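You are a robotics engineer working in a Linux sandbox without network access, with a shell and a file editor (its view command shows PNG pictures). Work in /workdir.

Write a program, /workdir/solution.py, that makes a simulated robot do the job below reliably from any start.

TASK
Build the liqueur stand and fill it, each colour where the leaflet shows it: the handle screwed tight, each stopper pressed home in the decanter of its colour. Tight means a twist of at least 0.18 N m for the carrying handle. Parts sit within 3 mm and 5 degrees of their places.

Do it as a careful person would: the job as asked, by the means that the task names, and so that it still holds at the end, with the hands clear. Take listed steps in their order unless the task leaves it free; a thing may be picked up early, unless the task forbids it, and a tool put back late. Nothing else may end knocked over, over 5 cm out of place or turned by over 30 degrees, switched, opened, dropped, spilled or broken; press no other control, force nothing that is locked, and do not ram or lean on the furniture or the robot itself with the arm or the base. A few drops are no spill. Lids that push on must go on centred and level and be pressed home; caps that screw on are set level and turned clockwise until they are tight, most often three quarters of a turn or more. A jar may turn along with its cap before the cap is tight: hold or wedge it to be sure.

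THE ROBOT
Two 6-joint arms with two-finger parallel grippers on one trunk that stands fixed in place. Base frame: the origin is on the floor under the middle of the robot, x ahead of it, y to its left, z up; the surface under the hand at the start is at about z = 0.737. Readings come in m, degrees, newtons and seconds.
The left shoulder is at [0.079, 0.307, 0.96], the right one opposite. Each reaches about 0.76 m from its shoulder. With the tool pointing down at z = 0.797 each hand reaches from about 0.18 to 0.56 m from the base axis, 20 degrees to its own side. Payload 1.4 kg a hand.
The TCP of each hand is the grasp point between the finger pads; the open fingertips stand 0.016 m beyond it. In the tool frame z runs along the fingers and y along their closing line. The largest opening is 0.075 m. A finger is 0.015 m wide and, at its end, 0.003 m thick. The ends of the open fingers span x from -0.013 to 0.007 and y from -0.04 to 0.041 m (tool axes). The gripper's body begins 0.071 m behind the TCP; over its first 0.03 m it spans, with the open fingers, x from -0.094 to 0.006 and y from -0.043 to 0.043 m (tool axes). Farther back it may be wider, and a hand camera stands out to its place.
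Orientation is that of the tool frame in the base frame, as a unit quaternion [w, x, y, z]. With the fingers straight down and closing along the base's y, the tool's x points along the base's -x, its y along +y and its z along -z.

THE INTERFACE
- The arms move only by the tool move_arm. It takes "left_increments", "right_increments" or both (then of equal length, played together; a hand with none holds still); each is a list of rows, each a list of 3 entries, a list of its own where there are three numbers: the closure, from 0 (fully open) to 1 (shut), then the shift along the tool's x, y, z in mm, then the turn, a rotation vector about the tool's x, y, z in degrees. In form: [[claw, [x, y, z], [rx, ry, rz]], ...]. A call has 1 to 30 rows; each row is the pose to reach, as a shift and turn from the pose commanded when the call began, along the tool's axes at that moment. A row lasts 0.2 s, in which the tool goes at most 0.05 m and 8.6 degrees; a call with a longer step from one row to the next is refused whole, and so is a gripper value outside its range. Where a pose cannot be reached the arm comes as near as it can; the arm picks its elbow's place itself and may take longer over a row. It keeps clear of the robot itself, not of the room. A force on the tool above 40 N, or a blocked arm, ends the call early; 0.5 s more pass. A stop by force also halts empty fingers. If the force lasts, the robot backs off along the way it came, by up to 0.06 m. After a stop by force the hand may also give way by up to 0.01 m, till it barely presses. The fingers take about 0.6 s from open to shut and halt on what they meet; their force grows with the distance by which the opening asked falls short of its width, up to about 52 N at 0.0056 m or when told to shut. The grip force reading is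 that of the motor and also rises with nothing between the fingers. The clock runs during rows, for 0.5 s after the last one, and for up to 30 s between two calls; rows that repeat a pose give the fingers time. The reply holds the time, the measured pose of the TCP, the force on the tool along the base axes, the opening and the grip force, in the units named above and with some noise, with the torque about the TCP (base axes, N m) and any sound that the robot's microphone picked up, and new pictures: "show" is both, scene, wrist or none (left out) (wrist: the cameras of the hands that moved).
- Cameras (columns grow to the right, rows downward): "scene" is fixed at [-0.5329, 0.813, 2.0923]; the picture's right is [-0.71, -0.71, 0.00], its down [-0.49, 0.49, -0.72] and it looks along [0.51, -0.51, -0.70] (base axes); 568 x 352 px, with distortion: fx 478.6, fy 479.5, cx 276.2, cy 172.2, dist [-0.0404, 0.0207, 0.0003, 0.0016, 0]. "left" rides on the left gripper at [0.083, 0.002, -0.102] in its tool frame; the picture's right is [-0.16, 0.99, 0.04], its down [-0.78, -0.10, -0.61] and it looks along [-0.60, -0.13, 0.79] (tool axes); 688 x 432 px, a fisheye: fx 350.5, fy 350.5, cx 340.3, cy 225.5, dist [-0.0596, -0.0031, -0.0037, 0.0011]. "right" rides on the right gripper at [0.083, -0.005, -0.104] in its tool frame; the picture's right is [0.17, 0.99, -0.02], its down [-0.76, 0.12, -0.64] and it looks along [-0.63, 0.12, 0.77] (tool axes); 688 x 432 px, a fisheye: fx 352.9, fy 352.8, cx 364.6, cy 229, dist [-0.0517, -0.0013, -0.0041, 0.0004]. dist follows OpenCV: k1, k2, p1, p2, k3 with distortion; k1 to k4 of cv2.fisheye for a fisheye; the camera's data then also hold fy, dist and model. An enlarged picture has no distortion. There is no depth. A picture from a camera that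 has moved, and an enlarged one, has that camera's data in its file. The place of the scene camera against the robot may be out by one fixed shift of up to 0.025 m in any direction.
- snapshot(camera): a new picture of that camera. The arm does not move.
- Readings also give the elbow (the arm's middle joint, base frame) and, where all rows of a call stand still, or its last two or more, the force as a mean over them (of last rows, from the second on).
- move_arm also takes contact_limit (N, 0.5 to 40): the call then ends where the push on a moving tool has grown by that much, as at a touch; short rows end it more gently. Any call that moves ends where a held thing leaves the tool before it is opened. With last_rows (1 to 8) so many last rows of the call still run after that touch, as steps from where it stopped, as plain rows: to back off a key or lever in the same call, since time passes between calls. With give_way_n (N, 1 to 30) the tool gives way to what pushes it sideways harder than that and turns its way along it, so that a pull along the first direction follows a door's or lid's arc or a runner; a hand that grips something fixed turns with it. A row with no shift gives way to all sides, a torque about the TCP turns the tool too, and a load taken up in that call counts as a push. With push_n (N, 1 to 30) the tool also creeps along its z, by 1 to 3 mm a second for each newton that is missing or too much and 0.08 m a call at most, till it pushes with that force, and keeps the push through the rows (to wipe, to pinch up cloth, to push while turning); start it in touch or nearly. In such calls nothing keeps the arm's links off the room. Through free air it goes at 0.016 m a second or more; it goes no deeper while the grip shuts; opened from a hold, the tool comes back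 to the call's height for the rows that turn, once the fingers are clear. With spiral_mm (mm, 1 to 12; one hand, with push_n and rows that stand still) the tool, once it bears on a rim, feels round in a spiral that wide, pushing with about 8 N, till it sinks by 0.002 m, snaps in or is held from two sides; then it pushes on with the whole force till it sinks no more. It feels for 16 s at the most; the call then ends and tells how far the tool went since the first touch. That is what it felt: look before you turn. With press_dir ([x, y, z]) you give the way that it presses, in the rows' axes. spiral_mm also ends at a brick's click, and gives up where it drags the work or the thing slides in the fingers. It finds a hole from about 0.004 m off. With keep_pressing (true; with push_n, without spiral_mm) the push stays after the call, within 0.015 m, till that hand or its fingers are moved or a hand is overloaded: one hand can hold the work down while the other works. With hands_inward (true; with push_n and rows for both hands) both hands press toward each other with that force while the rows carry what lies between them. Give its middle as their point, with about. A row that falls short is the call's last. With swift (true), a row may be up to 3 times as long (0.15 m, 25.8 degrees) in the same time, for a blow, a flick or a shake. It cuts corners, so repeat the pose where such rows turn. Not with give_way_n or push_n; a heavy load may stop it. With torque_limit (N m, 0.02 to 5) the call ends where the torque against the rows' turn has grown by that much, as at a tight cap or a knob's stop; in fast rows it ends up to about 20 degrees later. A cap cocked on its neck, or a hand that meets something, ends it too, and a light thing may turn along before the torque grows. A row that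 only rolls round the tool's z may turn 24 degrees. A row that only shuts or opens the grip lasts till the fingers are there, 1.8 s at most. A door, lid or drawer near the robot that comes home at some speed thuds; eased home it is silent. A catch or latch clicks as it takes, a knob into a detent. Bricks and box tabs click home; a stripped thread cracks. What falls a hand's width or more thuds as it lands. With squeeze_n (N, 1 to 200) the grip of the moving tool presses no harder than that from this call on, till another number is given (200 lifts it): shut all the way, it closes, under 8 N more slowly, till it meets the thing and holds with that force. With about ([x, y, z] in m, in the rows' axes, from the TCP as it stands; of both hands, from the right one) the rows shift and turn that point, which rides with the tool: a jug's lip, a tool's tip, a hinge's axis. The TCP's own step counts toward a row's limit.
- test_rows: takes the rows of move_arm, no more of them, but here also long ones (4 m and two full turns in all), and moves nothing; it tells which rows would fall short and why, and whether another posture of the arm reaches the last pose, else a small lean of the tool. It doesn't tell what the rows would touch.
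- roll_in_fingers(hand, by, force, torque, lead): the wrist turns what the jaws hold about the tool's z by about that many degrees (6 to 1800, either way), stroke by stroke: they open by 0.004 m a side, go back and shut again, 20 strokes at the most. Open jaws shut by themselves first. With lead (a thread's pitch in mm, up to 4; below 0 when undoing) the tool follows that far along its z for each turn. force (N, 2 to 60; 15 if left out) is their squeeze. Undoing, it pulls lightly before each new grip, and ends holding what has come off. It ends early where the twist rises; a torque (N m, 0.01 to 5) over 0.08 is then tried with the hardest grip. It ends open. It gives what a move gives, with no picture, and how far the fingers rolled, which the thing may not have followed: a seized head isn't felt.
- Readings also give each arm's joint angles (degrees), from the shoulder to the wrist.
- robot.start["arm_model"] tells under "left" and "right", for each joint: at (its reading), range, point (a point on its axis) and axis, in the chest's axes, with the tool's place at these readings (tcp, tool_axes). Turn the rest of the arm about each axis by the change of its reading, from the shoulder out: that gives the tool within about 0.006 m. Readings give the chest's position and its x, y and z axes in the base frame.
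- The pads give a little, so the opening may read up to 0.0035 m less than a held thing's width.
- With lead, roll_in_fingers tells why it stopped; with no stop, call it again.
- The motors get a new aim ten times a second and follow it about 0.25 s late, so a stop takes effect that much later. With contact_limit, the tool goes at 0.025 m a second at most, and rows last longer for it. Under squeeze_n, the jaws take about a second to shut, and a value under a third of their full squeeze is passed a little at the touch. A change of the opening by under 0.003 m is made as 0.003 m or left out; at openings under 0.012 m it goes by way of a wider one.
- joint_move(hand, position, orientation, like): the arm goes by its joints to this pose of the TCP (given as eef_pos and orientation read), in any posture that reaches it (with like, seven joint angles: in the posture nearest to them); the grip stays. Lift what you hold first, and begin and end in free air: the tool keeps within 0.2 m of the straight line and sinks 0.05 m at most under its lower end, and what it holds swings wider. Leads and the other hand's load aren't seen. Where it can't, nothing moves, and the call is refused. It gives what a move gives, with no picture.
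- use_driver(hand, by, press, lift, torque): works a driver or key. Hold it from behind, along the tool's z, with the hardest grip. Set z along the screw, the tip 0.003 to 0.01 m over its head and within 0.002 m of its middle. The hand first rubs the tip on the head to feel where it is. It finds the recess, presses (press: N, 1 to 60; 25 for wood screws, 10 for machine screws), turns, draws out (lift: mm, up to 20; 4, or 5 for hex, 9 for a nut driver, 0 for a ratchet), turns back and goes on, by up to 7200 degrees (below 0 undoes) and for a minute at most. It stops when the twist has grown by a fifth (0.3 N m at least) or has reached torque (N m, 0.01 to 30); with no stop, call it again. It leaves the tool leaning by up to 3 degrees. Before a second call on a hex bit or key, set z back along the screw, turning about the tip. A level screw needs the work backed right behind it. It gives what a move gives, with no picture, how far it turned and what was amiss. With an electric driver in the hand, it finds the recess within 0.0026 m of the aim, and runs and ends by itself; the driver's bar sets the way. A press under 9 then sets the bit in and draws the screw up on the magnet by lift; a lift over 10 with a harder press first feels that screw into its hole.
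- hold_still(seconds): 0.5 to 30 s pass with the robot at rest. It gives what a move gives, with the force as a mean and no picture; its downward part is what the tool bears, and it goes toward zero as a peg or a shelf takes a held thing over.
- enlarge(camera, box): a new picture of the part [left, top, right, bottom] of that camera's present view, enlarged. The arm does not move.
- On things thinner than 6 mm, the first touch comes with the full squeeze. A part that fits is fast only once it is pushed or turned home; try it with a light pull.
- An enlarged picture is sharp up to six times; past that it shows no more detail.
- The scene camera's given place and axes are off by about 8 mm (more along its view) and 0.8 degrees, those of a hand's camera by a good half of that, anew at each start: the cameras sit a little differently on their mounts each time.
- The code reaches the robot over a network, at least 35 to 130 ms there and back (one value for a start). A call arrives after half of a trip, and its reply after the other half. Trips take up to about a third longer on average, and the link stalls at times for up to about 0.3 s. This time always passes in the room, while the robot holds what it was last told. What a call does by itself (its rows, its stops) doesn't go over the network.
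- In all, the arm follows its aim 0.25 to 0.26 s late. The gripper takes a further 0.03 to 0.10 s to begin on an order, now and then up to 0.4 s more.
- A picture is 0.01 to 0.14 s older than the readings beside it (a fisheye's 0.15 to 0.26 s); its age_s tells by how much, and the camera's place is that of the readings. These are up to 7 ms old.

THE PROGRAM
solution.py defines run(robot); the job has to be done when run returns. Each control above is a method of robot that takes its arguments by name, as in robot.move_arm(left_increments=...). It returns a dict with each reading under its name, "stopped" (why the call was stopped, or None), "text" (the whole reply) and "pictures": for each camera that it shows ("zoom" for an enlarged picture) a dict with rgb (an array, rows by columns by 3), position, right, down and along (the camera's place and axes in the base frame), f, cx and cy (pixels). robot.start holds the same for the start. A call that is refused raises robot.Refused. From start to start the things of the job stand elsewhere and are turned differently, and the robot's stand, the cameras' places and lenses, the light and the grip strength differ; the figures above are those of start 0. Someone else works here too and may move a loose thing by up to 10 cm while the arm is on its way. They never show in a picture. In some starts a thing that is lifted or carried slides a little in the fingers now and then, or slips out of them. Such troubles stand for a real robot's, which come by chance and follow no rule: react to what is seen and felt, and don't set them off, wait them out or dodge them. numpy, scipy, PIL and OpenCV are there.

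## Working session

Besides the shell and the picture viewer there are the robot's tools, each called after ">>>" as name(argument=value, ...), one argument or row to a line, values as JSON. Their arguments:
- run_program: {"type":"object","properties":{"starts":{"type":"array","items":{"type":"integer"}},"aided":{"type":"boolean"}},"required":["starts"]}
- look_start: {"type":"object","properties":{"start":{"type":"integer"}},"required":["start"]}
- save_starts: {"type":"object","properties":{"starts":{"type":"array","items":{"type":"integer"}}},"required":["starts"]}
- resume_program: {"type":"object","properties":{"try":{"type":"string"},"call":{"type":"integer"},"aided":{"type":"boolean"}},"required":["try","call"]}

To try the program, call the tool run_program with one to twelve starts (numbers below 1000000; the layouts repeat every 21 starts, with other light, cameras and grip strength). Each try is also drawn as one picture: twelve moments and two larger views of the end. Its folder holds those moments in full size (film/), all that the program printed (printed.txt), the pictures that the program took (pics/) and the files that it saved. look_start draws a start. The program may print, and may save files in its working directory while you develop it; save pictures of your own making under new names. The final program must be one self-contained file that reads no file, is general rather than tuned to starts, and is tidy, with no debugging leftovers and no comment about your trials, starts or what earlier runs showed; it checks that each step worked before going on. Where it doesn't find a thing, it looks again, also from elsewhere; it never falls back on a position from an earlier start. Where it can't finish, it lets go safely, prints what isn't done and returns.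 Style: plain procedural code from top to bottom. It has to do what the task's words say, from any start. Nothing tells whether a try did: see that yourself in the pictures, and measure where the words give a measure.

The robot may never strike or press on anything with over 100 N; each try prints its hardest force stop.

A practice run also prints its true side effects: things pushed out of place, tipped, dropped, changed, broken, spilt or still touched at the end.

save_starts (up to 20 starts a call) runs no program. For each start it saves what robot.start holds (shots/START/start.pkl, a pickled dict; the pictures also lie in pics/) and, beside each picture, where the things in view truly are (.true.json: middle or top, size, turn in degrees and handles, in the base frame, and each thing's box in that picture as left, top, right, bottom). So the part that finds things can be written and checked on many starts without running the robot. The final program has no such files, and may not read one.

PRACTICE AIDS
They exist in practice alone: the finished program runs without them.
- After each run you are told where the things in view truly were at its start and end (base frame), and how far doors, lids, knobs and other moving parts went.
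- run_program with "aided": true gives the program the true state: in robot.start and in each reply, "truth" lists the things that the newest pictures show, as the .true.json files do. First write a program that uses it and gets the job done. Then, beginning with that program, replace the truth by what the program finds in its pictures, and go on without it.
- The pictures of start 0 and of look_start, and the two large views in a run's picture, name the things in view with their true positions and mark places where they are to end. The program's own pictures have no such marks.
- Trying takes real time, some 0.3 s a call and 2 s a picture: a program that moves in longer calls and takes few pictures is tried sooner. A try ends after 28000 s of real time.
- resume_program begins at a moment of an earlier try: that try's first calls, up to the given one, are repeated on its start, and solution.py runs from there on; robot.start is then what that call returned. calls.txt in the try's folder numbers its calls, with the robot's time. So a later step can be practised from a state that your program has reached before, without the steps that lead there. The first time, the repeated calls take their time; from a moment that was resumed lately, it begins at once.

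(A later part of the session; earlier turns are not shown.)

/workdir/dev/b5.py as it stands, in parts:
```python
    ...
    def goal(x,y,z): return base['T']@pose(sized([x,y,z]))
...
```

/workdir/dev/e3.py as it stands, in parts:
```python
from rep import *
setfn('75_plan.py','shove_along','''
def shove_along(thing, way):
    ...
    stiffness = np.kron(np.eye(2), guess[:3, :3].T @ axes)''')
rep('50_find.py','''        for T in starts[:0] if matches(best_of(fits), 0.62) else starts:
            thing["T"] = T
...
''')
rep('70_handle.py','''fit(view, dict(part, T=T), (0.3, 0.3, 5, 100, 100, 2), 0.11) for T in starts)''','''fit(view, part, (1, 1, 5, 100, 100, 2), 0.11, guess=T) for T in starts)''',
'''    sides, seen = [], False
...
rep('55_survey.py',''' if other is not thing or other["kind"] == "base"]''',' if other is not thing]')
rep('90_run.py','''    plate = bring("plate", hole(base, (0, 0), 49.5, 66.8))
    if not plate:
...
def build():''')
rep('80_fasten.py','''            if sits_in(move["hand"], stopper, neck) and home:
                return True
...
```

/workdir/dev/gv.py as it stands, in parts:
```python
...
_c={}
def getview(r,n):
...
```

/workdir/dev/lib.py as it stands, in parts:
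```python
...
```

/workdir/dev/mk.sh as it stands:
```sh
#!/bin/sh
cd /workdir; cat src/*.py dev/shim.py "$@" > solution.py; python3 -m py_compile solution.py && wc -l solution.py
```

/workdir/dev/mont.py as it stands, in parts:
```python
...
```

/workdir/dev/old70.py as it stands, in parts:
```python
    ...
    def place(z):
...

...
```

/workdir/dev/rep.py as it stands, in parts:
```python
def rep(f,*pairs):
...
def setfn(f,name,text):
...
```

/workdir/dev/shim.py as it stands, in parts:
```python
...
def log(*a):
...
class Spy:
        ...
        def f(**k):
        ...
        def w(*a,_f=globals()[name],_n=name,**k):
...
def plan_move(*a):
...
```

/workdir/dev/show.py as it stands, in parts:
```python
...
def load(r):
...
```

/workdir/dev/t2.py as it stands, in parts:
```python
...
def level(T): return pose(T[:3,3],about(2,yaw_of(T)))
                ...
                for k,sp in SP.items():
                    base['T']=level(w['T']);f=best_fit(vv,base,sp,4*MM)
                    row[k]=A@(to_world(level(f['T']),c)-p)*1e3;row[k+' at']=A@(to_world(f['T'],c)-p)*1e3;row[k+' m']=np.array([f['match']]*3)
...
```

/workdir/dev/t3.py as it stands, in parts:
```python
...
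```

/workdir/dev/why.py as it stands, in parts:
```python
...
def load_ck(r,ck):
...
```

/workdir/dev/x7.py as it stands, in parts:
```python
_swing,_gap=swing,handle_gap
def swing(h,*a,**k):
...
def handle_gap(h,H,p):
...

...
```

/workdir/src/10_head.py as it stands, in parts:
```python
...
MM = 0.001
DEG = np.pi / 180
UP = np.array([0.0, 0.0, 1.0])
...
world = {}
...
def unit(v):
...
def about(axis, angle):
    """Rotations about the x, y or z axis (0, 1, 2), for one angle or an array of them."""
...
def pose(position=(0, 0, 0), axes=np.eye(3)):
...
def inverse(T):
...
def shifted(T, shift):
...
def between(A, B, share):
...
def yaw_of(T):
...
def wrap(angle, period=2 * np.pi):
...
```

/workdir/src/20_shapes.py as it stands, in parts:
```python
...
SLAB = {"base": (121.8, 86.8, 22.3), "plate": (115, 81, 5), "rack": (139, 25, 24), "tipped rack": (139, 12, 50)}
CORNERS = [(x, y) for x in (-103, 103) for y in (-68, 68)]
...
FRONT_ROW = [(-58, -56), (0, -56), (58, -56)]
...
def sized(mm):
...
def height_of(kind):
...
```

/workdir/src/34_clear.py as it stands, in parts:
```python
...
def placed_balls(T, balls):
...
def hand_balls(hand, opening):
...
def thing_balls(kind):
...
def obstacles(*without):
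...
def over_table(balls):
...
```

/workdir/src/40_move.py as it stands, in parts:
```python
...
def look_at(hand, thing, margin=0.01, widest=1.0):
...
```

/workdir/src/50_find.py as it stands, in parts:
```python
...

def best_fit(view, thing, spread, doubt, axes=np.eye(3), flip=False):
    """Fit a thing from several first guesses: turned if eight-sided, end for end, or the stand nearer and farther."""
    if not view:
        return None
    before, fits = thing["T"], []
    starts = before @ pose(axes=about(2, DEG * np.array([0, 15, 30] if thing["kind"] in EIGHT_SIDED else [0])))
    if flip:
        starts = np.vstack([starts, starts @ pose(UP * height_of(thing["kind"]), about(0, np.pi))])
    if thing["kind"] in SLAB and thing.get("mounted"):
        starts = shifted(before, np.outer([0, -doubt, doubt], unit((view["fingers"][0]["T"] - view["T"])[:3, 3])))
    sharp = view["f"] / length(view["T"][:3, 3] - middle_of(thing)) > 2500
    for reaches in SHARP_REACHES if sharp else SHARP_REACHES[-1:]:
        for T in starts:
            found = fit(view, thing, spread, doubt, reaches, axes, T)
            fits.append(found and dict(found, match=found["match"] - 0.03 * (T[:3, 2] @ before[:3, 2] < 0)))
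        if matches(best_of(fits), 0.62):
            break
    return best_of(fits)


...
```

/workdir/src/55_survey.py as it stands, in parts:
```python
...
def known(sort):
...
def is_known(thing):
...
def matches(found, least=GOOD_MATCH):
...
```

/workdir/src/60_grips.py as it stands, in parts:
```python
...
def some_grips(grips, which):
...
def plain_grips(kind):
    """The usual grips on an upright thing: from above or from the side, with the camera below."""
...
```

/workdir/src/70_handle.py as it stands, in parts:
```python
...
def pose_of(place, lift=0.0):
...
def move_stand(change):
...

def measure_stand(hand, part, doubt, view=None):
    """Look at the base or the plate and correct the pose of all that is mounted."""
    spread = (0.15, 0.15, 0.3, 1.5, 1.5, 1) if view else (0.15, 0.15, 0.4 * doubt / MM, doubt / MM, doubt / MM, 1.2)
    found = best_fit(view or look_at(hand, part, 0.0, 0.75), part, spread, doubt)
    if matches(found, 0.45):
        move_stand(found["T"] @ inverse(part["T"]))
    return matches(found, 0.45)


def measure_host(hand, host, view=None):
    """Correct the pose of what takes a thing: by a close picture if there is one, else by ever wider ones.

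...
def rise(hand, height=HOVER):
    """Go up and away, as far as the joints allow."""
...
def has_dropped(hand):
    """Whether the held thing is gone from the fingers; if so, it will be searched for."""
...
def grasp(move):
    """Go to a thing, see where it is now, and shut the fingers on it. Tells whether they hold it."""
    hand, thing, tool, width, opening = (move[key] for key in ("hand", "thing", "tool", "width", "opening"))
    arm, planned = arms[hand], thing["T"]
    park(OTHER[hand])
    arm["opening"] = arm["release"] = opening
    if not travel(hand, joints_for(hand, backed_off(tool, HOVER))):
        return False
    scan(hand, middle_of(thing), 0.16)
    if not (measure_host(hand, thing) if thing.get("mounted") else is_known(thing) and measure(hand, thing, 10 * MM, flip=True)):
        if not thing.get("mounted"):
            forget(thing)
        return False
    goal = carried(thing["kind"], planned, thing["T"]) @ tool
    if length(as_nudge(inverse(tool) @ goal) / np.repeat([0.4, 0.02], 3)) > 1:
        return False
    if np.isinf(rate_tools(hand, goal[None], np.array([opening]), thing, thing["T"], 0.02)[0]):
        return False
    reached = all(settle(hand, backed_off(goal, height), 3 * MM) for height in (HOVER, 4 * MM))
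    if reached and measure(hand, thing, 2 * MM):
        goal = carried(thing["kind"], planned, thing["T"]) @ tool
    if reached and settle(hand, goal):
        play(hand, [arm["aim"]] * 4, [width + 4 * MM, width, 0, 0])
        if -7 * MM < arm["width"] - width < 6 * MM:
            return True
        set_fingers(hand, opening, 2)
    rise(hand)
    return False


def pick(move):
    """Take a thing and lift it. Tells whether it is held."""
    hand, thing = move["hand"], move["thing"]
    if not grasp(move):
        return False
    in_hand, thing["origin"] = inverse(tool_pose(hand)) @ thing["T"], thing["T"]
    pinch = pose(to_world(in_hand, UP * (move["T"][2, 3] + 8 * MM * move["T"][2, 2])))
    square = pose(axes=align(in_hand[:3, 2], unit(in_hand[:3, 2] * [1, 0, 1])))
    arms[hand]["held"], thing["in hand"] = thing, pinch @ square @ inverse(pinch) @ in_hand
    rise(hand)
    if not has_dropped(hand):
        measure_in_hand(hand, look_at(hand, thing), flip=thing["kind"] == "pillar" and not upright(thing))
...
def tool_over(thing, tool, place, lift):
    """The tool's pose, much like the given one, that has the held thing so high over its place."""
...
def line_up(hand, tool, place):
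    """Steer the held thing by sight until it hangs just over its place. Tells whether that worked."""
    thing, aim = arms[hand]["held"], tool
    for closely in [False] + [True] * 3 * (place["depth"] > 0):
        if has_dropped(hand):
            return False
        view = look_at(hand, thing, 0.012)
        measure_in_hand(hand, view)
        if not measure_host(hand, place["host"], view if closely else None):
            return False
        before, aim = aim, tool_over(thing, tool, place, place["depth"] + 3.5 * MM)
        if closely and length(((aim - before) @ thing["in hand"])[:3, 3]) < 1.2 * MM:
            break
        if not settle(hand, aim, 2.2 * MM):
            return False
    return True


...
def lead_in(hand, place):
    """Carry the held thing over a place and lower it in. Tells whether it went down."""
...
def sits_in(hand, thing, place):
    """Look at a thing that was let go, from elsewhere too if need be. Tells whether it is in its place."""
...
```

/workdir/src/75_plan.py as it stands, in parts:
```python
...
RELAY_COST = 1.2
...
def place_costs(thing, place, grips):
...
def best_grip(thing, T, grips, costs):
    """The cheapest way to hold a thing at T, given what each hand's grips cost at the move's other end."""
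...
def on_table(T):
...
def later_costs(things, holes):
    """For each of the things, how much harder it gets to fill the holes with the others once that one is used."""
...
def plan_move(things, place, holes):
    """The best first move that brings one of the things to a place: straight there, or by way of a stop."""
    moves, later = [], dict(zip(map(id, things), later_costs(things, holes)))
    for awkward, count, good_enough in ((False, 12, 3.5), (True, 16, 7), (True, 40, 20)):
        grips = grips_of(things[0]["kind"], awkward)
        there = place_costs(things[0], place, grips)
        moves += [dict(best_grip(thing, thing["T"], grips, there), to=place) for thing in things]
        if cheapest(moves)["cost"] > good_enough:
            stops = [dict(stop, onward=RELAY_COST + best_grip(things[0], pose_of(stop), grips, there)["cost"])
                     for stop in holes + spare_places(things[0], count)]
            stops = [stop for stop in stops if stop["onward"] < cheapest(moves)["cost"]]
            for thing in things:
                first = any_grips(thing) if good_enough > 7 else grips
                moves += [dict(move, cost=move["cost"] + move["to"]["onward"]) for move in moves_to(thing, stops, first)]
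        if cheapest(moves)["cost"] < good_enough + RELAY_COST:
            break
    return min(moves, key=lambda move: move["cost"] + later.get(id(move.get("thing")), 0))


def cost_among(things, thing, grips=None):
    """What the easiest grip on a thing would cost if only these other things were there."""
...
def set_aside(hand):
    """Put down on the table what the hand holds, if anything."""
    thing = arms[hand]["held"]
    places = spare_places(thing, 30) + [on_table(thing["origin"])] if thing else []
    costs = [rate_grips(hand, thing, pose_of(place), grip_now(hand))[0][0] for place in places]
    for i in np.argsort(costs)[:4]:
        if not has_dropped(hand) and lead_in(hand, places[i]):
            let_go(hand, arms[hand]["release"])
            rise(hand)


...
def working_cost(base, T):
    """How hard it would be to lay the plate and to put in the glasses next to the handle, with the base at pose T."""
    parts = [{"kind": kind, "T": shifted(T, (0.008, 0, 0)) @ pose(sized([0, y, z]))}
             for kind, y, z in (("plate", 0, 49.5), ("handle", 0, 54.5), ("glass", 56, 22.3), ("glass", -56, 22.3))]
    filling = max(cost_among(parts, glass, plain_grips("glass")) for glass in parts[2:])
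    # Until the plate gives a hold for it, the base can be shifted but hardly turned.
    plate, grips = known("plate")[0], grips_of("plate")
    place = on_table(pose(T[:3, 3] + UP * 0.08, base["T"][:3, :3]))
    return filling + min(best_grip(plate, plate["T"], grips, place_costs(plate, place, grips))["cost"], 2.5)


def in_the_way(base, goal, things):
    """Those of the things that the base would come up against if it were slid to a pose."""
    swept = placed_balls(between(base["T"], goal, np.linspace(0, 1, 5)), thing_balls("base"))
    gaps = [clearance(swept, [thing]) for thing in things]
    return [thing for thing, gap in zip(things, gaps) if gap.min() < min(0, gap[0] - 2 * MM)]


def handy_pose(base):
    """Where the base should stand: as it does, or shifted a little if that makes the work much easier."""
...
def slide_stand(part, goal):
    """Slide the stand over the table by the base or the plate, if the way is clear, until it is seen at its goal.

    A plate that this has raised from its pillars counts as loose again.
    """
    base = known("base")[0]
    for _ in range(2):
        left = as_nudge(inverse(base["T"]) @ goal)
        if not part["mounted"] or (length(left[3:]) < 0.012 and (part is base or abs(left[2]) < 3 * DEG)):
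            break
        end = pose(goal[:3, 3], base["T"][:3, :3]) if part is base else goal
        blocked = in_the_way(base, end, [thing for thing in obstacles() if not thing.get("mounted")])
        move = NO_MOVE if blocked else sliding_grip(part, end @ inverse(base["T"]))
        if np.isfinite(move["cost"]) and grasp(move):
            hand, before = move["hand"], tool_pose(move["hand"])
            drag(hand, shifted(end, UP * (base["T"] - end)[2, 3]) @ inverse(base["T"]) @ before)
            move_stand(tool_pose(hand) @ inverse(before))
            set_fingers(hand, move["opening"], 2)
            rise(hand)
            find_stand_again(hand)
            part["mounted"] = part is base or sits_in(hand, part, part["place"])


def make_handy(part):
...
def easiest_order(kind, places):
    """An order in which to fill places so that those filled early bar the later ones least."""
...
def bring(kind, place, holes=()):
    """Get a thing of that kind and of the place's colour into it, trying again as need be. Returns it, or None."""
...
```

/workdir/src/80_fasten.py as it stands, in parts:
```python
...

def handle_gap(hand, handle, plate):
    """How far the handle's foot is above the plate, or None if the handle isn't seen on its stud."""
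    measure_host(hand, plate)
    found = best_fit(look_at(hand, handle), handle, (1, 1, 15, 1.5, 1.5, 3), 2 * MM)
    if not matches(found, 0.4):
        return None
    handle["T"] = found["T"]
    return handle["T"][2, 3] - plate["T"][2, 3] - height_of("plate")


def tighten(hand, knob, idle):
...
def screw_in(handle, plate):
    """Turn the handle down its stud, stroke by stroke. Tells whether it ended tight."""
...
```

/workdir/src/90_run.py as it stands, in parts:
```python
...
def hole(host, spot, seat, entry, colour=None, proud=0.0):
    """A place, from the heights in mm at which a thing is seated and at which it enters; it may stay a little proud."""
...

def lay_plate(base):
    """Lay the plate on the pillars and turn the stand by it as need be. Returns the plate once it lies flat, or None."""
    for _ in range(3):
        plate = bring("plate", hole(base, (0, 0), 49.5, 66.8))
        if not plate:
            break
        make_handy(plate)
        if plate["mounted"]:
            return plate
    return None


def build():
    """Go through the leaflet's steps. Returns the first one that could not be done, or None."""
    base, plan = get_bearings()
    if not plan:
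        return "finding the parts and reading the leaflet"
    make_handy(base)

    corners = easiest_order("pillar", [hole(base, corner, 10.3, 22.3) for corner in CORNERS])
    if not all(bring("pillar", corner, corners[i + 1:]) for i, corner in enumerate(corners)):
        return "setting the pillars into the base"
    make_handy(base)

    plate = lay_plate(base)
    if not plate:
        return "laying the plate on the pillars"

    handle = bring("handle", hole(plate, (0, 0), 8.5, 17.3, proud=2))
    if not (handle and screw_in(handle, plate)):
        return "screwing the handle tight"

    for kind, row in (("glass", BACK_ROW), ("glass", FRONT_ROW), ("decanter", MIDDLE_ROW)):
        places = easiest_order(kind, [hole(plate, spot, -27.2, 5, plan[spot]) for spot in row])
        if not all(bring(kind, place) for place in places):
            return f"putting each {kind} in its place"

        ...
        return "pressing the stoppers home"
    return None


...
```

```bash
cd /workdir/dev; python3 - <<'E'
s=open('t2.py').read()
import re
s=re.sub(r"SP=\{.*\}","SP={'a':(0.15,0.15,0.3,1.5,1.5,1),'flat z.3':(0.03,0.03,0.3,1.5,1.5,.3),'flat z.6':(0.03,0.03,0.3,1.5,1.5,.6),'flat z.15':(0.03,0.03,0.3,1.5,1.5,.15),'flat .6 z.3':(0.03,0.03,0.2,.6,.6,.3)}",s)
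s=s.replace("base['T']=level(w['T']);","base['T']=level(w['T']);base['mounted']=False;")
open('t2.py','w').write(s)
E
time OMP_NUM_THREADS=1 python3 t2.py | grep -v " at "; python3 t3.py
```

```text
128 [ 8.324 26.159 40.065 59.443 77.661]
wide         [-0.13  0.52 -0.99] [1.31 1.29 0.71] [4.9 6.5 2.9] 
run          [-0.57  0.29 -0.44] [1.3  1.05 1.64] [5.3 4.  4.5] 
a            [-0.53  0.33 -0.5 ] [1.04 1.14 1.17] [4.  6.  3.6] 
a m          [0.79 0.79 0.79] [0.09 0.09 0.09] [0.9 0.9 0.9] [0.31 0.31 0.31]
flat z.3     [-0.2   0.37 -0.82] [0.75 1.13 0.73] [2.4 5.7 2.8] 
flat z.3 m   [0.78 0.78 0.78] [0.09 0.09 0.09] [0.9 0.9 0.9] [0.33 0.33 0.33]
flat z.6     [-0.39  0.35 -0.62] [0.84 1.14 0.95] [2.6 5.9 2.9] 
flat z.6 m   [0.79 0.79 0.79] [0.09 0.09 0.09] [0.9 0.9 0.9] [0.35 0.35 0.35]
flat z.15    [-0.06  0.38 -0.95] [0.9  1.16 0.66] [3.2 5.9 2.9] 
flat z.15 m  [0.77 0.77 0.77] [0.1 0.1 0.1] [0.9 0.9 0.9] [0.34 0.34 0.34]
flat .6 z.3  [-0.21  0.37 -0.84] [0.82 1.14 0.68] [4.  6.1 2.7] 
flat .6 z.3 m [0.77 0.77 0.77] [0.1 0.1 0.1] [0.9 0.9 0.9] [0.31 0.31 0.31]
9 10 030_182 200 [-1.4  1.6  1.1] [-0.7  1.1  0.6] [0.5 1.6 0.1] [-0.5  1.   0.6]
19 6 029_152 130 [-0.3  0.4 -1.7] [-0.3  0.4 -1.7] [-0.   1.5 -1.1] [-0.6  0.4 -1.6]
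20 9 030_178 109 [-5.3 -1.6  3.5] [-4.4 -1.4  1.6] [ 0.8 -1.8 -0.9] [ 0.4 -1.1 -0.7]
25 4 030_205 176 [ 0.8  1.8 -4.3] [ 0.4  1.8 -4.1] [-1.6  1.8 -2.9] [-1.1  1.6 -2.8]
26 4 030_187 124 [ 1.7 -0.5 -2.1] [ 1.5 -0.7 -1.9] [-0.3 -0.4 -1.2] [ 0.5 -0.7 -0.9]
26 4 030_178 179 [ 2.1  0.6 -1.8] [ 1.9  0.5 -1.6] [ 0.   0.8 -0.6] [ 0.8  0.6 -0.8]
27 9 029_162 150 [-3.5 -1.1  1.6] [-1.8  0.5  0.3] [-0.1 -0.3 -1.4] [-0.3  0.1 -1.3]
28 9 029_184 145 [-3.4 -1.   2.6] [-2.6  0.6  1.1] [ 1.4  1.  -1.7] [ 0.4  1.2 -1.2]
33 10 029_153 138 [ 1.1  1.1 -2. ] [ 1.1  1.5 -2.3] [-1.2  1.8 -0.7] [ 0.4  1.6 -1.5]
34 10 029_184 208 [ 1.3  0.5 -1.9] [ 0.7  1.3 -1.7] [-0.5  2.2 -0.6] [ 0.3  1.3 -1.3]
36 10 030_205 207 [ 0.4  0.6 -1.8] [ 0.4  0.8 -1.3] [-0.6  0.3 -0.5] [-0.3  0.9 -0.4]
39 6 030_185 200 [ 0.4  0.2 -1.4] [ 0.4  0.2 -1.4] [ 0.5  0.3 -1.8] [ 0.9  0.2 -1.8]
40 4 030_178 206 [-0.  -0.2 -0.4] [-0.  -0.2 -0.4] [-0.1  0.7 -0.6] [ 0.2 -0.1 -0.6]
44 12 029_167 115 [-0.   1.6 -2.2] [-0.   1.6 -2.2] [ 0.4  1.8 -2.8] [ 0.1  1.6 -2.3]
47 4 029_165 225 [ 0.9 -0.3 -2.8] [ 0.5 -0.  -1.9] [-0.3  1.3 -0.7] [-0.   0.1 -1.2]
59 9 029_156 226 [-2.4 -0.3  3.3] [-1.9  1.   2.1] [ 0.   1.4 -0.9] [-1.3  1.1  0.6]
60 4 030_183 176 [0.1 0.7 1.6] [0.6 1.  1.5] [ 3.2 -0.3 -1.1] [1.3 1.1 0.1]
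70 8 029_152 160 [-1.1  0.5  3.6] [-3.2  4.   3.2] [-4.9  6.1 -1.2] [-1.1  3.7 -1.2]
71 9 029_165 138 [ 1.   1.5 -3.6] [-1.1  2.1  1.6] [-0.2  2.6 -2.2] [ 0.9  1.9 -2.2]
77 10 030_187 200 [-0.4 -0.1  3.7] [ 0.5  1.1 -4.5] [ 0.1  0.7 -0.5] [-0.   0.6 -0.5]
[11, 14, 19, 20, 20, 20, 20, 23, 24, 26, 26, 26, 26, 29, 31, 31, 34, 38, 40, 40, 42, 43, 44, 46, 57, 58, 59, 59, 59, 59, 59, 59, 60, 60, 60, 60, 60, 60, 60, 61, 63, 66, 67, 73]
[-0.7  0.1 -0.3] [1.  0.9 1.4]
real	1m0.587s
user	0m56.882s
sys	0m3.678s
```

```bash
cd /workdir/dev; cat > t1.py <<'E'
from why import *
import lib
load_ck('030_185','105')
base=known('base')[0];g=known('glass')[0]
G=plain_grips('glass')
T=pose((.45,.3,world['table']))
low=over_table(placed_balls(T@G['T'],hand_balls('left',G['opening'])))
tilt=np.degrees(np.arctan2(G['T'][:,0,2],-G['T'][:,2,2]))
for t in (45,52.5,60,67.5): print(t,(low[abs(tilt-t)<1]*1e3).round(1))
for ang in (0,8,12,16,20,24,28):
    T=pose(base['goal'][:3,3],base['T'][:3,:3]@about(2,ang*DEG))
    parts = [{"kind": kind, "T": shifted(T, (0.008, 0, 0)) @ pose(sized([0, y, z]))}
             for kind, y, z in (("plate", 0, 49.5), ("handle", 0, 54.5), ("glass", 56, 22.3), ("glass", -56, 22.3))]
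    print(ang,[round(max(cost_among(parts, glass, GG) for glass in parts[2:]),2) for GG in (G,some_grips(G,tilt<61),some_grips(G,tilt<53))])
E
OMP_NUM_THREADS=1 python3 t1.py; for s in 205 183 172 170; do echo $s; grep -E "handy_pose|sits_in plate|stand plate" ../runs/030_start$s/log.txt | head -0; python3 - <<E
import pickle,glob,numpy as np,sys
sys.path.insert(0,'.')
import show
v,F=show.load('030_$s')
ck=sorted(glob.glob('/workdir/runs/030_start$s/ck_*.pkl'),key=lambda f:int(f.split('_')[-1][:-4]))
w=pickle.load(open(ck[-1],'rb'))[0];b=[t for t in w['things'] if t['kind']=='base'][0]
y=lambda T:round(np.degrees(np.arctan2(T[1,0],T[0,0]))%180,1)
print('goal',y(b['goal']),(b['goal'][:2,3]*1e3).round(),{f['n']:(float(y(f['T'])),(f['T'][:2,3]*1e3).round().tolist()) for f in F if f['by']=='sits_in' and f['kind']=='plate'})
E
done
```

```text
45 [32.2 35.7 37.9 39.3]
52.5 [32.  35.1 36.9 38.1]
60 [12.1 14.6 16.1 17.1]
67.5 [-7.5 -5.5 -4.4 -3.6]
0 [np.float64(3.17), inf, inf]
8 [inf, inf, inf]
12 [np.float64(2.93), inf, inf]
16 [np.float64(2.84), inf, inf]
20 [np.float64(1.53), inf, inf]
24 [np.float64(1.26), np.float64(4.06), inf]
28 [np.float64(1.25), np.float64(3.66), inf]
205
goal 68.4 [526. -50.] {302: (92.2, [555.0, -75.0]), 333: (72.7, [528.0, -54.0]), 363: (72.0, [530.0, -53.0])}
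183
goal 66.9 [511. -70.] {231: (62.2, [661.0, 225.0]), 259: (91.1, [539.0, -96.0]), 290: (70.6, [512.0, -75.0]), 320: (69.4, [513.0, -76.0])}
172
goal 63.9 [559. -26.] {233: (83.8, [560.0, -30.0]), 264: (69.3, [565.0, -26.0]), 294: (68.7, [563.0, -27.0])}
170
goal 63.4 [ 534. -204.] {246: (120.0, [568.0, 99.0]), 274: (87.3, [535.0, -203.0]), 305: (71.3, [533.0, -202.0]), 335: (70.3, [533.0, -201.0])}
```

```bash
cd /workdir/dev; cat rep.py; cat > e1.py <<'E'
from rep import *
rep('50_find.py','def best_fit(view, thing, spread, doubt, axes=np.eye(3), flip=False):','def best_fit(view, thing, spread, doubt, axes=np.eye(3), flip=False, depths=None):',
 'end for end, or the stand nearer and farther."""','end for end, or nearer and farther by depths."""',
 '''    if thing["kind"] in SLAB and thing.get("mounted"):
        starts = shifted(before, np.outer([0, -doubt, doubt], unit(''','''    if depths:
        starts = shifted(before, np.outer(depths, unit(''')
setfn('70_handle.py','measure_stand','''def measure_stand(hand, part, doubt, view=None):
    """Look at the base or the plate and correct the pose of all that is mounted. A close view tells little of the height."""
    if view:
        found = best_fit(view, part, (0.03, 0.03, 0.3, 1.5, 1.5, 0.3), doubt)
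    else:
        spread = (0.15, 0.15, 0.4 * doubt / MM, doubt / MM, doubt / MM, 1.2)
        found = best_fit(look_at(hand, part, 0.0, 0.75), part, spread, doubt, depths=(0, -doubt, doubt))
    if matches(found, 0.45):
        move_stand(found["T"] @ inverse(part["T"]))
    return matches(found, 0.45)
''')
rep('70_handle.py','tool_over(thing, tool, place, place["depth"] + 3.5 * MM)','tool_over(thing, tool, place, max(place["depth"], place["proud"]) + 3.5 * MM)')
rep('75_plan.py','''    """Put down on the table what the hand holds, if anything."""''','''    """Put down on the table what the hand holds, if anything. A thing that hangs askew touches down early."""''',
'''    for i in np.argsort(costs)[:4]:
        if not has_dropped(hand) and lead_in(hand, places[i]):''','''    for i, early in zip(np.argsort(costs), (0.0, 0.01, 0.02, 0.02)):
        if not has_dropped(hand) and lead_in(hand, dict(places[i], proud=max(places[i]["proud"], early))):''',
'''    filling = max(cost_among(parts, glass, plain_grips("glass")) for glass in parts[2:])
''','''    # On the table the camera bars the flattest grips, so they take a stop in another hole.
    grips = plain_grips("glass")
    grips["cost"] += RELAY_COST * (grips["T"][:, 2, 2] > -0.45)
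    filling = max(cost_among(parts, glass, grips) for glass in parts[2:])
''',
'''if it were slid to a pose."""
    swept = placed_balls(between(base["T"], goal, np.linspace(0, 1, 5)), thing_balls("base"))
''','''if it were shifted and then turned to a pose."""
    unturned = pose(goal[:3, 3], base["T"][:3, :3])
    swept = placed_balls(np.vstack([between(T, unturned, np.linspace(0, 1, 4)) for T in (base["T"], goal)]), thing_balls("base"))
''',
'''    for _ in range(2):
        left = as_nudge''','''    for slack in (3 * DEG, 6 * DEG, 9 * DEG):
        left = as_nudge''',
'''if part is base else goal
''','''if part is base else goal @ pose(axes=about(2, slack * np.sign(left[2])))
''',
'''        blocked = in_the_way(base, end, [''','''        blocked = in_the_way(base, end if part is base else goal, [''',
'''    A plate that this has raised''','''    The hand turns farther by the slack of fingers and pins. A plate that this has raised''',
'later_costs(things, holes)))','later_costs(things, [h for h in holes if h["colour"] == place["colour"]])))')
setfn('80_fasten.py','handle_gap','''def handle_gap(hand, handle, plate):
    """How far the handle's foot is above the plate, or None if the handle isn't seen on its stud."""
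    for doubt in (2.5, 4.5, 8):
        measure_host(hand, plate)
        found = best_fit(look_at(hand, handle), handle, (1, 1, 15, 0.7 * doubt, 0.7 * doubt, 3), doubt * MM)
        if matches(found, 0.4):
            handle["T"] = found["T"]
            return handle["T"][2, 3] - plate["T"][2, 3] - height_of("plate")
    return None
''')
rep('80_fasten.py','''    rise(hand)
    return tight and gap is not None and gap < 1.5 * MM
''','''    rise(hand)
    if gap is None:
        sits_in(hand, handle, handle["place"])
    return tight and gap is not None and gap < 1.5 * MM


def fasten_handle(stud):
    """Set the handle on its stud and screw it tight, fetching it again if it falls off. Tells whether that worked."""
    handle = None
    for _ in range(3):
        handle = handle if is_known(handle) else bring("handle", stud)
        if not handle or screw_in(handle, stud["host"]):
            return bool(handle)
    return False
''')
rep('90_run.py','''    handle = bring("handle", hole(plate, (0, 0), 8.5, 17.3, proud=2))
    if not (handle and screw_in(handle, plate)):''','''    if not fasten_handle(hole(plate, (0, 0), 8.5, 17.3, proud=2)):''',
'''    corners = easiest_order("pillar", [hole(base, corner, 10.3, 22.3) for corner in CORNERS])
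    if not all(bring("pillar", corner, corners[i + 1:]) for i, corner in enumerate(corners)):''','''    if not fill("pillar", [hole(base, corner, 10.3, 22.3) for corner in CORNERS]):''',
'''        places = easiest_order(kind, [hole(plate, spot, -27.2, 5, plan[spot]) for spot in row])
        if not all(bring(kind, place) for place in places):''','''        if not fill(kind, [hole(plate, spot, -27.2, 5, plan[spot]) for spot in row]):''',
'''def lay_plate(base):''','''def fill(kind, places):
    """Put a thing into each of the places; those still empty can serve as stops. Tells whether that worked."""
    places = easiest_order(kind, places)
    return all(bring(kind, place, places[i + 1:]) for i, place in enumerate(places))


def lay_plate(base):''')
E
python3 e1.py; ./mk.sh dev/x7.py; cat > t1.py <<'E'
from gv import *
v,F=getview('030_205',494);h=known('handle')[0]
for doubt in (2,2.5,4.5,8):
    f=best_fit(v,h,(1,1,15,.7*doubt,.7*doubt,3),doubt*MM);print(doubt,f['match'],(f['T']-h['T'])[:3,3]*1e3)
E
OMP_NUM_THREADS=1 python3 t1.py; grep -n "best_fit(" ../src/*.py | cut -c1-170; sed -n '/^def forget/,/^def /p' ../src/5*.py; cat sim.py | head -70
```

```text
def rep(f,*pairs):
    f='/workdir/src/'+f if '/' not in f else f
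    s=open(f).read()
    for a,b in zip(pairs[::2],pairs[1::2]):
        assert s.count(a)==1,(s.count(a),a)
        s=s.replace(a,b)
    open(f,'w').write(s)
def setfn(f,name,text):
    import re
    f='/workdir/src/'+f if '/' not in f else f
    s=open(f).read()
    m=re.search(r'^def '+name+r'\(.*?(?=^\S|\Z)',s,re.S|re.M) if False else None
    i=s.index('\ndef '+name+'(')+1
    m=re.search(r'\n\n\n(?=\S|\Z)',s[i:])
    j=i+m.end() if m else len(s)
    open(f,'w').write(s[:i]+(text.strip('\n')+'\n\n\n' if text.strip() else '')+s[j:])
2505 solution.py
2 0.27164044976234436 [ 3.071 -2.682 -0.959]
2.5 0.6873875260353088 [ 3.105  0.33  -0.604]
4.5 0.8145591020584106 [ 3.057  0.367 -0.618]
8 0.8066601157188416 [ 3.053  0.353 -0.62 ]
../src/50_find.py:150:def best_fit(view, thing, spread, doubt, axes=np.eye(3), flip=False, depths=None):
../src/50_find.py:175:    return best_fit(view, thing, spread, doubt, level_axes(thing), flip and not upright(thing))
../src/70_handle.py:22:        found = best_fit(view, thing, (2, 6, 2, doubt + 1, 1, doubt + 1), doubt * MM, tool[:3, :3], flip)
../src/70_handle.py:41:        found = best_fit(view, part, (0.03, 0.03, 0.3, 1.5, 1.5, 0.3), doubt)
../src/70_handle.py:44:        found = best_fit(look_at(hand, part, 0.0, 0.75), part, spread, doubt, depths=(0, -doubt, doubt))
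../src/70_handle.py:217:            fits.append(best_fit(view, thing, (1.5, 1.5, 5, 2, 2, 3), 5 * MM))
../src/80_fasten.py:31:        found = best_fit(look_at(hand, handle), handle, (1, 1, 15, 0.7 * doubt, 0.7 * doubt, 3), doubt * MM)
def forget(thing):
    """Drop a thing that isn't where it was thought to be, and mark its surroundings for a new search."""
    world["things"] = [other for other in world["things"] if other is not thing]
    world["unseen"] += 3 * nearness(middle_of(thing), 0.12) + 0.3 * nearness(middle_of(thing), 0.35)


def matches(found, least=GOOD_MATCH):
# logic-only dry run from a 'bearings' checkpoint: perception is faked, motion is ideal
import sys,glob,os,re,pickle
args=sys.argv[1:]
src=open('/workdir/solution.py').read();os.makedirs('/tmp/sim%d'%os.getpid(),exist_ok=True);os.chdir('/tmp/sim%d'%os.getpid())
exec(compile(src,'/workdir/solution.py','exec'))
class Fake:
    class Refused(Exception): pass
    def __init__(s): s.start={};s.clock=0;s.turn=0
    def snapshot(s,**k): return {}
    def init(s): s.T={h:SHOULDER[h]@link_frames(arms[h]['aim'])[-1] for h in SIDE};s.w={h:.075 for h in SIDE}
    def reply(s,stop=None):
        r={'stopped':stop,'clock':s.clock,'text':'snap'*(np.random.rand()<.2)}
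        for h in SIDE:
            q=Rotation.from_matrix(s.T[h][:3,:3]).as_quat()
            r.update({h+'_eef_pos':s.T[h][:3,3],h+'_orientation':np.roll(q,1),h+'_gripper_width':s.w[h] or DEV.get('w',0),h+'_wrist_force':[0,0,0],h+'_torque':[0,0,.45*(s.turn>1300)]})
        return r
    def move_arm(s,left_increments=None,right_increments=None,**k):
        stop=None
        for h,rows in(('left',left_increments),('right',right_increments)):
            if rows:
                A=nudge(np.array([[0]*6]+[list(np.array(r[2])*DEG)+list(np.array(r[1])*MM) for r in rows]));d=as_nudge(inverse(A[:-1])@A[1:])
                assert length(d[:,:3]).max()<8.6*DEG and length(d[:,3:]).max()<.05 and len(rows)<31,d
                lw=leeway(solve_joints(inverse(SHOULDER[h])@s.T[h]@A[1:])).min()
                if lw<-.3*DEG: print('  LIMIT',round(lw/DEG,1),[f.name for f in traceback.extract_stack() if f.name not in('w','f','<module>','run','main','play','move_arm')])
                s.T[h]=s.T[h]@A[-1];s.w[h]=.075*(1-rows[-1][0]);s.clock+=.6+.2*len(rows)
                if 'torque_limit' in k:
                    s.turn+=length(d[:,:3]).sum()/DEG;stop='torque' if s.turn>1300 else None
                    known('handle')[0]['T'][2,3]=known('plate')[0]['T'][2,3]+height_of('plate')+.004*(s.turn<1300)
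        return s.reply(stop)
def look(hand,*a,**k): return place_view({'hand':hand,'q':arms[hand]['q'],'drift':arms[hand]['drift'],'width':.02,'f':500})
def fit(view,thing,*a,**k): return {'T':thing['T'],'X':inverse(view['T'])@thing['T'],'match':.9,'count':100}
def scan(*a,**k): pass
def find_stand_again(h): b=known('base')[0]['T'];print('SLID',(b[:2,3]*1000).round(),round(yaw_of(b)/DEG),end=' | ')
def checkpoint(n): pass
_co,_gr=carry_out,grasp
def carry_out(m):
    k=m['to']['host']['kind'] if 'to' in m else '';r=_co(m);print(m['thing']['kind'][:3]+('>t' if k=='table' else ''),round(m['cost'],1),end=' | ' if r else ' FAIL| ',flush=True);return r
def grasp(m):
    DEV['w']=m['width']-.002;return _gr(m)
def shove(m): m['thing']['T']=shifted(m['thing']['T'],m['push']*.85);print('SHOVE',m['hand'],m['push']*1000,m['tool'][:3,2],m['tool'][:3,1],end=' ');rise(m['hand'])
def wake_up(r): pass
for r in args:
    d='/workdir/runs/'+r.replace('_','_start');n=re.search(r'CHECKPOINT bearings (\d+)',open(d+'/log.txt').read())[1]
    F=Fake()
    def get_bearings():
        restore(Spy(F),f'{d}/ck_{n}.pkl');F.init();world['views']=[];known('rest')[0]['T'][:3,:3]=about(2,yaw_of(known('plate')[0]['T']))
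        return known('base')[0],known('leaflet')[0].get('plan') or dict(zip(BACK_ROW+FRONT_ROW+MIDDLE_ROW,['pink']*3+['blue']*4+['pink']))
    t=time.time();print(r,end=' ');run(F);print('clock',round(F.clock),'cpu',round(time.time()-t),os.getcwd())
```

```bash
cd /workdir/dev; (OMP_NUM_THREADS=1 python3 sim.py 030_185 030_172 2>&1 | tail -5) & (OMP_NUM_THREADS=1 python3 sim.py 030_178 030_170 2>&1 | tail -5); wait; cat x9.py; sed -n '/^def restore/,/^def /p' shim.py; cat > t1.py <<'E'
from why import *
load_ck('030_185','562')
plate=known('plate')[0]
T=[t for t in known('glass') if not t.get('mounted')]
P=easiest_order('glass',[hole(plate,s,-27.2,5,'blue') for s in FRONT_ROW])
m=plan_move(T,P[0],P[1:]);print(m['cost'],m['hand'],pose_of(m['to'])[:3,3],m['to']['onward'])
E
OMP_NUM_THREADS=1 python3 t1.py
```

```text
030_185 pil 1.7 | pil 1.7 | pil 1.2 | pil 1.2 | SLID [601.  29.] -97 | pla 1.0 | SLID [602.  29.] -70 | SLID [602.  27.] -79 | SLID [600.  29.] -64 | han 1.8 | gla 1.2 | gla 1.3 | gla 1.2 | gla 1.7 | gla 1.8 | gla 1.3 | dec 0.9 | dec 0.9 | sto>t 4.6 | sto 2.1 | sto 2.2 | The stand is built and filled.
clock 851 cpu 10 /tmp/sim9974
030_172 pil 1.5 | pil 1.4 | pil 1.0 | pil 1.3 | SLID [559. -27.] -92 | pla 1.1 | SLID [559. -27.] -119 | SLID [559. -26.] -110 | SLID [559. -27.] -125 | han>t 8.2 | han 0.9 | gla 1.5 | gla 1.6 | gla 4.6 | gla 1.5 | gla 1.1 | gla 1.0 | dec 1.3 | dec 0.5 | sto 2.7 | sto 2.1 | The stand is built and filled.
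clock 843 cpu 15 /tmp/sim9974
030_178 pil 1.4 | pil 1.4 | pil 1.0 | pil 1.0 | pla 6.4 | han 1.9 | gla 1.8 | gla 1.2 |   LIMIT -3.3 ['build', 'fill', '<genexpr>', 'bring', 'carry_out', 'carry_out', 'carry_out', 'pick', 'grasp', 'grasp', 'travel', 'travel', '<genexpr>']
gla 1.0 | gla 1.3 | gla 1.4 | gla 0.8 | dec 0.6 | dec 0.6 | sto 1.5 | sto 1.3 | The stand is built and filled.
clock 654 cpu 10 /tmp/sim9975
030_170 gla>t 0.3 | pil 1.3 | pil 1.1 | pil 1.1 | pil 0.9 | pla>t 3.2 | pla 1.4 | SLID [ 534. -204.] -120 | SLID [ 534. -203.] -111 | SLID [ 534. -204.] -126 | han 1.0 | gla 1.1 | gla 1.0 | gla 1.1 | gla 1.0 | gla 0.8 | gla 0.8 | dec 0.6 | dec 0.6 | sto 2.1 | sto 1.5 | The stand is built and filled.
clock 785 cpu 27 /tmp/sim9975
def main(robot):
    restore(robot,'/workdir/runs/027_start166/ck_714.pkl');take_readings(robot.start)
    h='right';A=arms[h];out=[]
    rng=np.random.default_rng(1)
    T0=tool_pose(h)
    def test(qs):
        steps = as_nudge(inverse(link_frames(A["aim"])[-1]) @ link_frames(np.array(qs))[-1])
        rows=[[0.5,(s[3:]/MM).tolist(),(s[:3]/DEG).tolist()] for s in steps]
        return robot.test_rows(right_increments=rows)
    r=test([joints_for(h,shifted(T0,[0,0,-0.06]))]);log(r['text']);log({k:v for k,v in r.items() if k!='text'}.keys())
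    n=0
    while n<260:
        q=rng.uniform(JOINT_RANGE[0]+3*DEG,JOINT_RANGE[1]-3*DEG);q[0]=rng.uniform(-20,90)*DEG
        if leeway(q)<2*DEG: continue
        T=tool_at(h,q)
        if T[2,2]>-0.2 or not 0.75<T[2,3]<1.05: continue
        g=clearance(arm_balls(h,q,0.04),[TRUNK],0.2)
        if not -0.03<g<0.08: continue
        try: r=test([q])
        except robot.Refused as e: log('refused',e);continue
        out.append((q,r['text']));n+=1
        log(round(g*1000),np.degrees(q).round(),T[:3,3]*1000,r['text'].replace('\n',' / ')[:200])
    pickle.dump(out,open('self.pkl','wb'))
def restore(robot,path):
    w,a,n=pickle.load(open(path,'rb'));world.update({'failures':[]}|w,robot=robot);arms.update(a);DEV['n']=n
def finish():
6.143033892722867 left [0.64  0.091 0.755] 4.784196126980821
```

```bash
cd /workdir/dev; cat > e1.py <<'E'
from rep import *
rep('75_plan.py','''    place = on_table(pose(T[:3, 3] + UP * 0.08, base["T"][:3, :3]))
    return filling + min(best_grip(plate, plate["T"], grips, place_costs(plate, place, grips))["cost"], 2.5)
''','''    there = place_costs(plate, on_table(pose(T[:3, 3] + (0.004, 0, 0.08), base["T"][:3, :3])), grips)
    relayed = 1.5 + min(np.min(cost + grips["cost"]) for cost in there.values())
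    return filling + min(best_grip(plate, plate["T"], grips, there)["cost"], relayed, 9)
''',
'''    base = known("base")[0]
    for slack in (3 * DEG, 6 * DEG, 9 * DEG):
''','''    base, slack = known("base")[0], 2.5 * DEG
    for _ in range(3):
''',
'''            part["mounted"] = part is base or sits_in(hand, part, part["place"])
''','''            part["mounted"] = part is base or sits_in(hand, part, part["place"])
            slack = np.clip(0.8 * wrap(yaw_of(end) - yaw_of(base["T"])) * np.sign(left[2]), 0, 8 * DEG)
''')
E
python3 e1.py; ./mk.sh dev/x7.py; cat > t4.py <<'E'
from why import *
import glob,re
seen={}
for d in sorted(glob.glob('/workdir/runs/0[23]*_start*')):
    s=int(d.split('start')[-1])
    try: n=re.search(r'CHECKPOINT bearings (\d+)',open(d+'/log.txt').read())[1]
    except Exception: continue
    seen[s%21]=(d.split('/')[-1].replace('start',''),n)
for k in sorted(seen):
    load_ck(*seen[k]);world.setdefault('failures',[]);b=known('base')[0];g=handy_pose(b)
    print(k,seen[k][0],round(working_cost(b,b['T']),2),round(working_cost(b,g),2),((g-b['T'])[:2,3]*1e3).round(),round(wrap(yaw_of(g)-yaw_of(b['T']))/DEG),[t['kind'] for t in in_the_way(b,g,obstacles(b))])
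E
OMP_NUM_THREADS=1 python3 t4.py
```

```text
2507 solution.py
0 025_126 1.26 1.26 [0. 0.] 0 []
1 025_127 1.74 1.74 [0. 0.] 0 []
2 030_170 6.08 2.57 [0. 0.] -24 ['glass']
3 024_108 2.31 2.31 [0. 0.] 0 []
4 030_172 5.42 2.26 [-29.  24.] -24 ['pillar']
5 029_152 2.97 2.97 [0. 0.] 0 []
6 029_153 3.35 1.71 [-20.   0.] -16 []
7 027_154 2.77 2.77 [0. 0.] 0 []
8 024_113 1.72 1.72 [0. 0.] 0 []
9 029_156 2.93 2.93 [0. 0.] 0 []
10 030_178 5.96 2.47 [-38.   0.] -24 ['decanter']
11 025_137 2.34 2.34 [0. 0.] 0 []
12 029_159 1.81 1.81 [0. 0.] 0 []
13 025_139 1.23 1.23 [0. 0.] 0 []
14 030_182 2.6 2.6 [0. 0.] 0 []
15 030_183 5.78 1.98 [-38.   0.] -24 ['glass', 'glass']
16 030_205 5.94 2.08 [-38.   0.] 16 ['stopper', 'pillar', 'decanter']
17 030_185 inf 2.5 [-38.   0.] -24 ['glass', 'pillar', 'pillar']
18 029_165 1.34 1.34 [0. 0.] 0 []
19 030_187 2.73 2.73 [0. 0.] 0 []
20 029_167 2.93 2.93 [0. 0.] 0 []
```

```bash
cd /workdir/dev; sed -n '/^def leeway/,/^def /p;/^def solve_joints/,/^def /p' ../src/15_arm.py; sed -n '/^def route/,$p' ../src/34_clear.py; (OMP_NUM_THREADS=1 python3 sim.py 030_185 030_205 2>&1 | tail -5) & (OMP_NUM_THREADS=1 python3 sim.py 030_178 030_183 029_153 2>&1 | tail -8); wait
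```

```text
def solve_joints(T):
    """Joint angles for tool poses as seen from the shoulder; out of reach, the elbow is straight."""
    wrist = T @ inverse(FLANGE)
    x, y, z = np.moveaxis(wrist[..., :3, 3], -1, 0)
    yaw = np.arctan2(y, x)
    axes = about(2, -yaw) @ wrist[..., :3, :3]
    pitch = np.arctan2(-axes[..., 2, 0], axes[..., 0, 0])
    out, up = np.hypot(x, y) - LINKS[1, 0] - LINKS[4, 0] * np.cos(pitch), z + LINKS[4, 0] * np.sin(pitch)
    upper, fore = length(LINKS[2:4])
    bend = np.arccos(np.clip((out ** 2 + up ** 2 - upper ** 2 - fore ** 2) / (2 * upper * fore), -1, 1))
    shoulder = np.arctan2(out, up) - np.arctan2(fore * np.sin(bend), upper + fore * np.cos(bend))
    elbow = bend - np.arctan2(LINKS[3, 0], LINKS[3, 2])
    return np.stack([yaw, shoulder, elbow, pitch - shoulder - elbow, np.arcsin(np.clip(axes[..., 1, 0], -1, 1)),
                     np.arctan2(-axes[..., 1, 2], axes[..., 1, 1])], axis=-1)


def leeway(q):
def leeway(q):
    """The angle left before a joint reaches the end of its range, or the wrist gets too near the shoulder's axis."""
    pitches = np.cumsum(q[..., 1:4], axis=-1)
    out = (LINKS[2:5, 0] * np.cos(pitches) + LINKS[2:5, 2] * np.sin(pitches)).sum(-1)
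    return np.minimum(np.minimum(q - JOINT_RANGE[0], JOINT_RANGE[1] - q).min(-1), (out - 0.09) * 3)


def sag(errors, q, drift):
def route(hand, goal):
    """Postures that lead clear of everything to the goal, or None."""
    start, chance = arms[hand]["q"], world["chance"]
    ends = np.array([start, goal])
    needed = min(0.014, room_around(hand, ends).min() - 2 * MM)
    tools = tool_at(hand, ends)
    inward = unit((SHOULDER[hand][:3, 3] - tools[:, :3, 3]) * [1, 1, 0])
    nodes = np.vstack([ends] + [joints_for(hand, shifted(tools, UP * up + inward * back - tools[:, :3, 2] * out))
                                for up, back, out in ((0.04, 0, 0), (0.09, 0.01, 0), (0.15, 0.04, 0),
                                                      (0.06, 0.06, 0), (0.02, 0, 0.06), (0.17, 0.13, 0))])
    nodes = nodes[(leeway(nodes) > -6 * DEG * (nodes[:, 2] < JOINT_RANGE[0, 2])) | (np.arange(len(nodes)) < 2)]
    tested = {}
    for _ in range(4):
        costs = effort(nodes[:, None] - nodes) + 0.06
        for _ in range(60):
            for pair, cost in tested.items():
                costs[pair] = costs[pair[::-1]] = cost
            total, before = dijkstra(costs, indices=0, return_predecessors=True)
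            if total[1] > 100:
                break
            path = [1]
            while path[0]:
                path.insert(0, before[path[0]])
            fresh = [pair for pair in zip(path, path[1:]) if pair not in tested]
            if not fresh:
                return nodes[path[1:]]
            for pair in fresh:
                least, close = tightness(hand, *nodes[list(pair)])
                tested[pair] = costs[pair] + 6 * close if least > needed else 1e3
        extra = ends[chance.integers(2, size=300)] + chance.normal(size=(300, 6)) * chance.uniform(0.1, 0.6, (300, 1))
        extra = extra[leeway(extra) > 0]
        nodes = np.vstack([nodes, extra[room_around(hand, extra) > 0.03][:14]])
    return None


030_178 pil 1.4 | pil 1.4 | pil 1.0 | pil 1.0 | pla 6.4 | han 1.9 | gla 1.8 | gla 1.2 |   LIMIT -3.3 ['build', 'fill', '<genexpr>', 'bring', 'carry_out', 'carry_out', 'carry_out', 'pick', 'grasp', 'grasp', 'travel', 'travel', '<genexpr>']
gla 1.0 | gla 1.3 | gla 1.4 | gla 0.8 | dec 0.6 | dec 0.6 | sto 1.5 | sto 1.3 | The stand is built and filled.
clock 656 cpu 12 /tmp/sim10024
030_183 gla>t 0.3 | gla>t 0.3 | SLID [502. -95.] -89 | pil 1.3 | pil 1.4 | pil 0.9 | pil 1.4 | pla 1.0 | SLID [502. -95.] -116 | han 1.1 | gla 1.2 | gla 0.8 | gla 1.0 | gla 1.6 | gla 1.0 | gla 0.9 | dec 0.5 | dec 0.9 | sto 2.0 | sto 2.3 | The stand is built and filled.
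clock 776 cpu 46 /tmp/sim10024
029_153 pil 1.3 | pil 1.2 | pil 0.8 | pil 0.8 | pla 0.8 | han 1.0 | gla 1.5 | gla 1.5 | gla 1.0 | gla 1.0 | gla 0.9 | gla 0.8 | dec 0.6 | dec 1.1 | sto 1.6 | sto 1.5 | The stand is built and filled.
clock 702 cpu 12 /tmp/sim10024
030_185 pil 1.7 | pil 1.7 | pil 1.2 | pil 1.2 | SLID [601.  29.] -97 | pla 1.0 | SLID [602.  29.] -70 | han 1.8 | gla 1.3 | gla 1.2 | gla 1.2 | gla 1.7 | gla 3.4 | gla 1.3 | dec 0.9 | dec 0.9 | sto>t 4.8 | sto 2.3 | sto 2.2 | The stand is built and filled.
clock 769 cpu 11 /tmp/sim10026
030_205 dec>t 0.3 | sto>t 0.6 | sto>t 9.0 | pil 1.3 | pil 1.1 | pil 0.9 | pil 0.8 | SLID [517. -75.] 92 | pla 0.9 | SLID [517. -74.] 111 | han 1.4 | gla 2.8 | gla 1.5 | gla 1.4 | gla 0.8 | gla 0.8 | gla 1.2 | dec 0.6 | dec 0.7 | sto 1.4 | sto 1.6 | The stand is built and filled.
clock 804 cpu 62 /tmp/sim10026
```

```bash
cd /workdir/dev; sed -i "s/F.init();world\['views'\]=\[\];/F.init();world['views']=[];known('base')[0].pop('left at',0);/" sim.py; (OMP_NUM_THREADS=1 python3 sim.py 030_178 2>&1 | tail -5) & (OMP_NUM_THREADS=1 python3 sim.py 029_153 030_172 2>&1 | tail -8); wait
```

```text
030_178 dec>t 0.3 | SLID [ 511. -152.] -91 | pil 1.3 | pil 1.4 | pil 0.9 | pil 1.0 | pla 2.1 | SLID [ 511. -153.] -117 | han 1.9 | gla 1.2 | gla 1.0 | gla 0.9 | gla 1.4 | gla 1.3 | gla 0.7 | dec 0.4 | dec 0.6 | sto 1.5 | sto 1.3 | The stand is built and filled.
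clock 737 cpu 33 /tmp/sim10046
029_153 SLID [498. -76.] -96 | pil 1.3 | pil 1.2 | pil 0.8 | pil 0.9 | pla 0.7 | SLID [498. -77.] -114 | han 0.9 | gla 1.4 | gla 1.2 | gla 0.9 | gla 1.0 | gla 0.8 | gla 0.8 | dec 0.6 | dec 1.1 | sto 4.0 | sto 1.5 | The stand is built and filled.
clock 758 cpu 22 /tmp/sim10047
030_172 pil 1.5 | pil 1.4 | pil 1.0 | pil 1.3 | SLID [559. -27.] -92 | pla 1.1 | SLID [559. -27.] -119 | han 7.9 | gla 3.4 | gla 1.6 | gla 1.1 | gla 1.5 | gla 1.1 | gla 0.9 | dec 1.3 | dec 0.5 | sto 2.4 | sto 2.3 | The stand is built and filled.
clock 758 cpu 25 /tmp/sim10047
```

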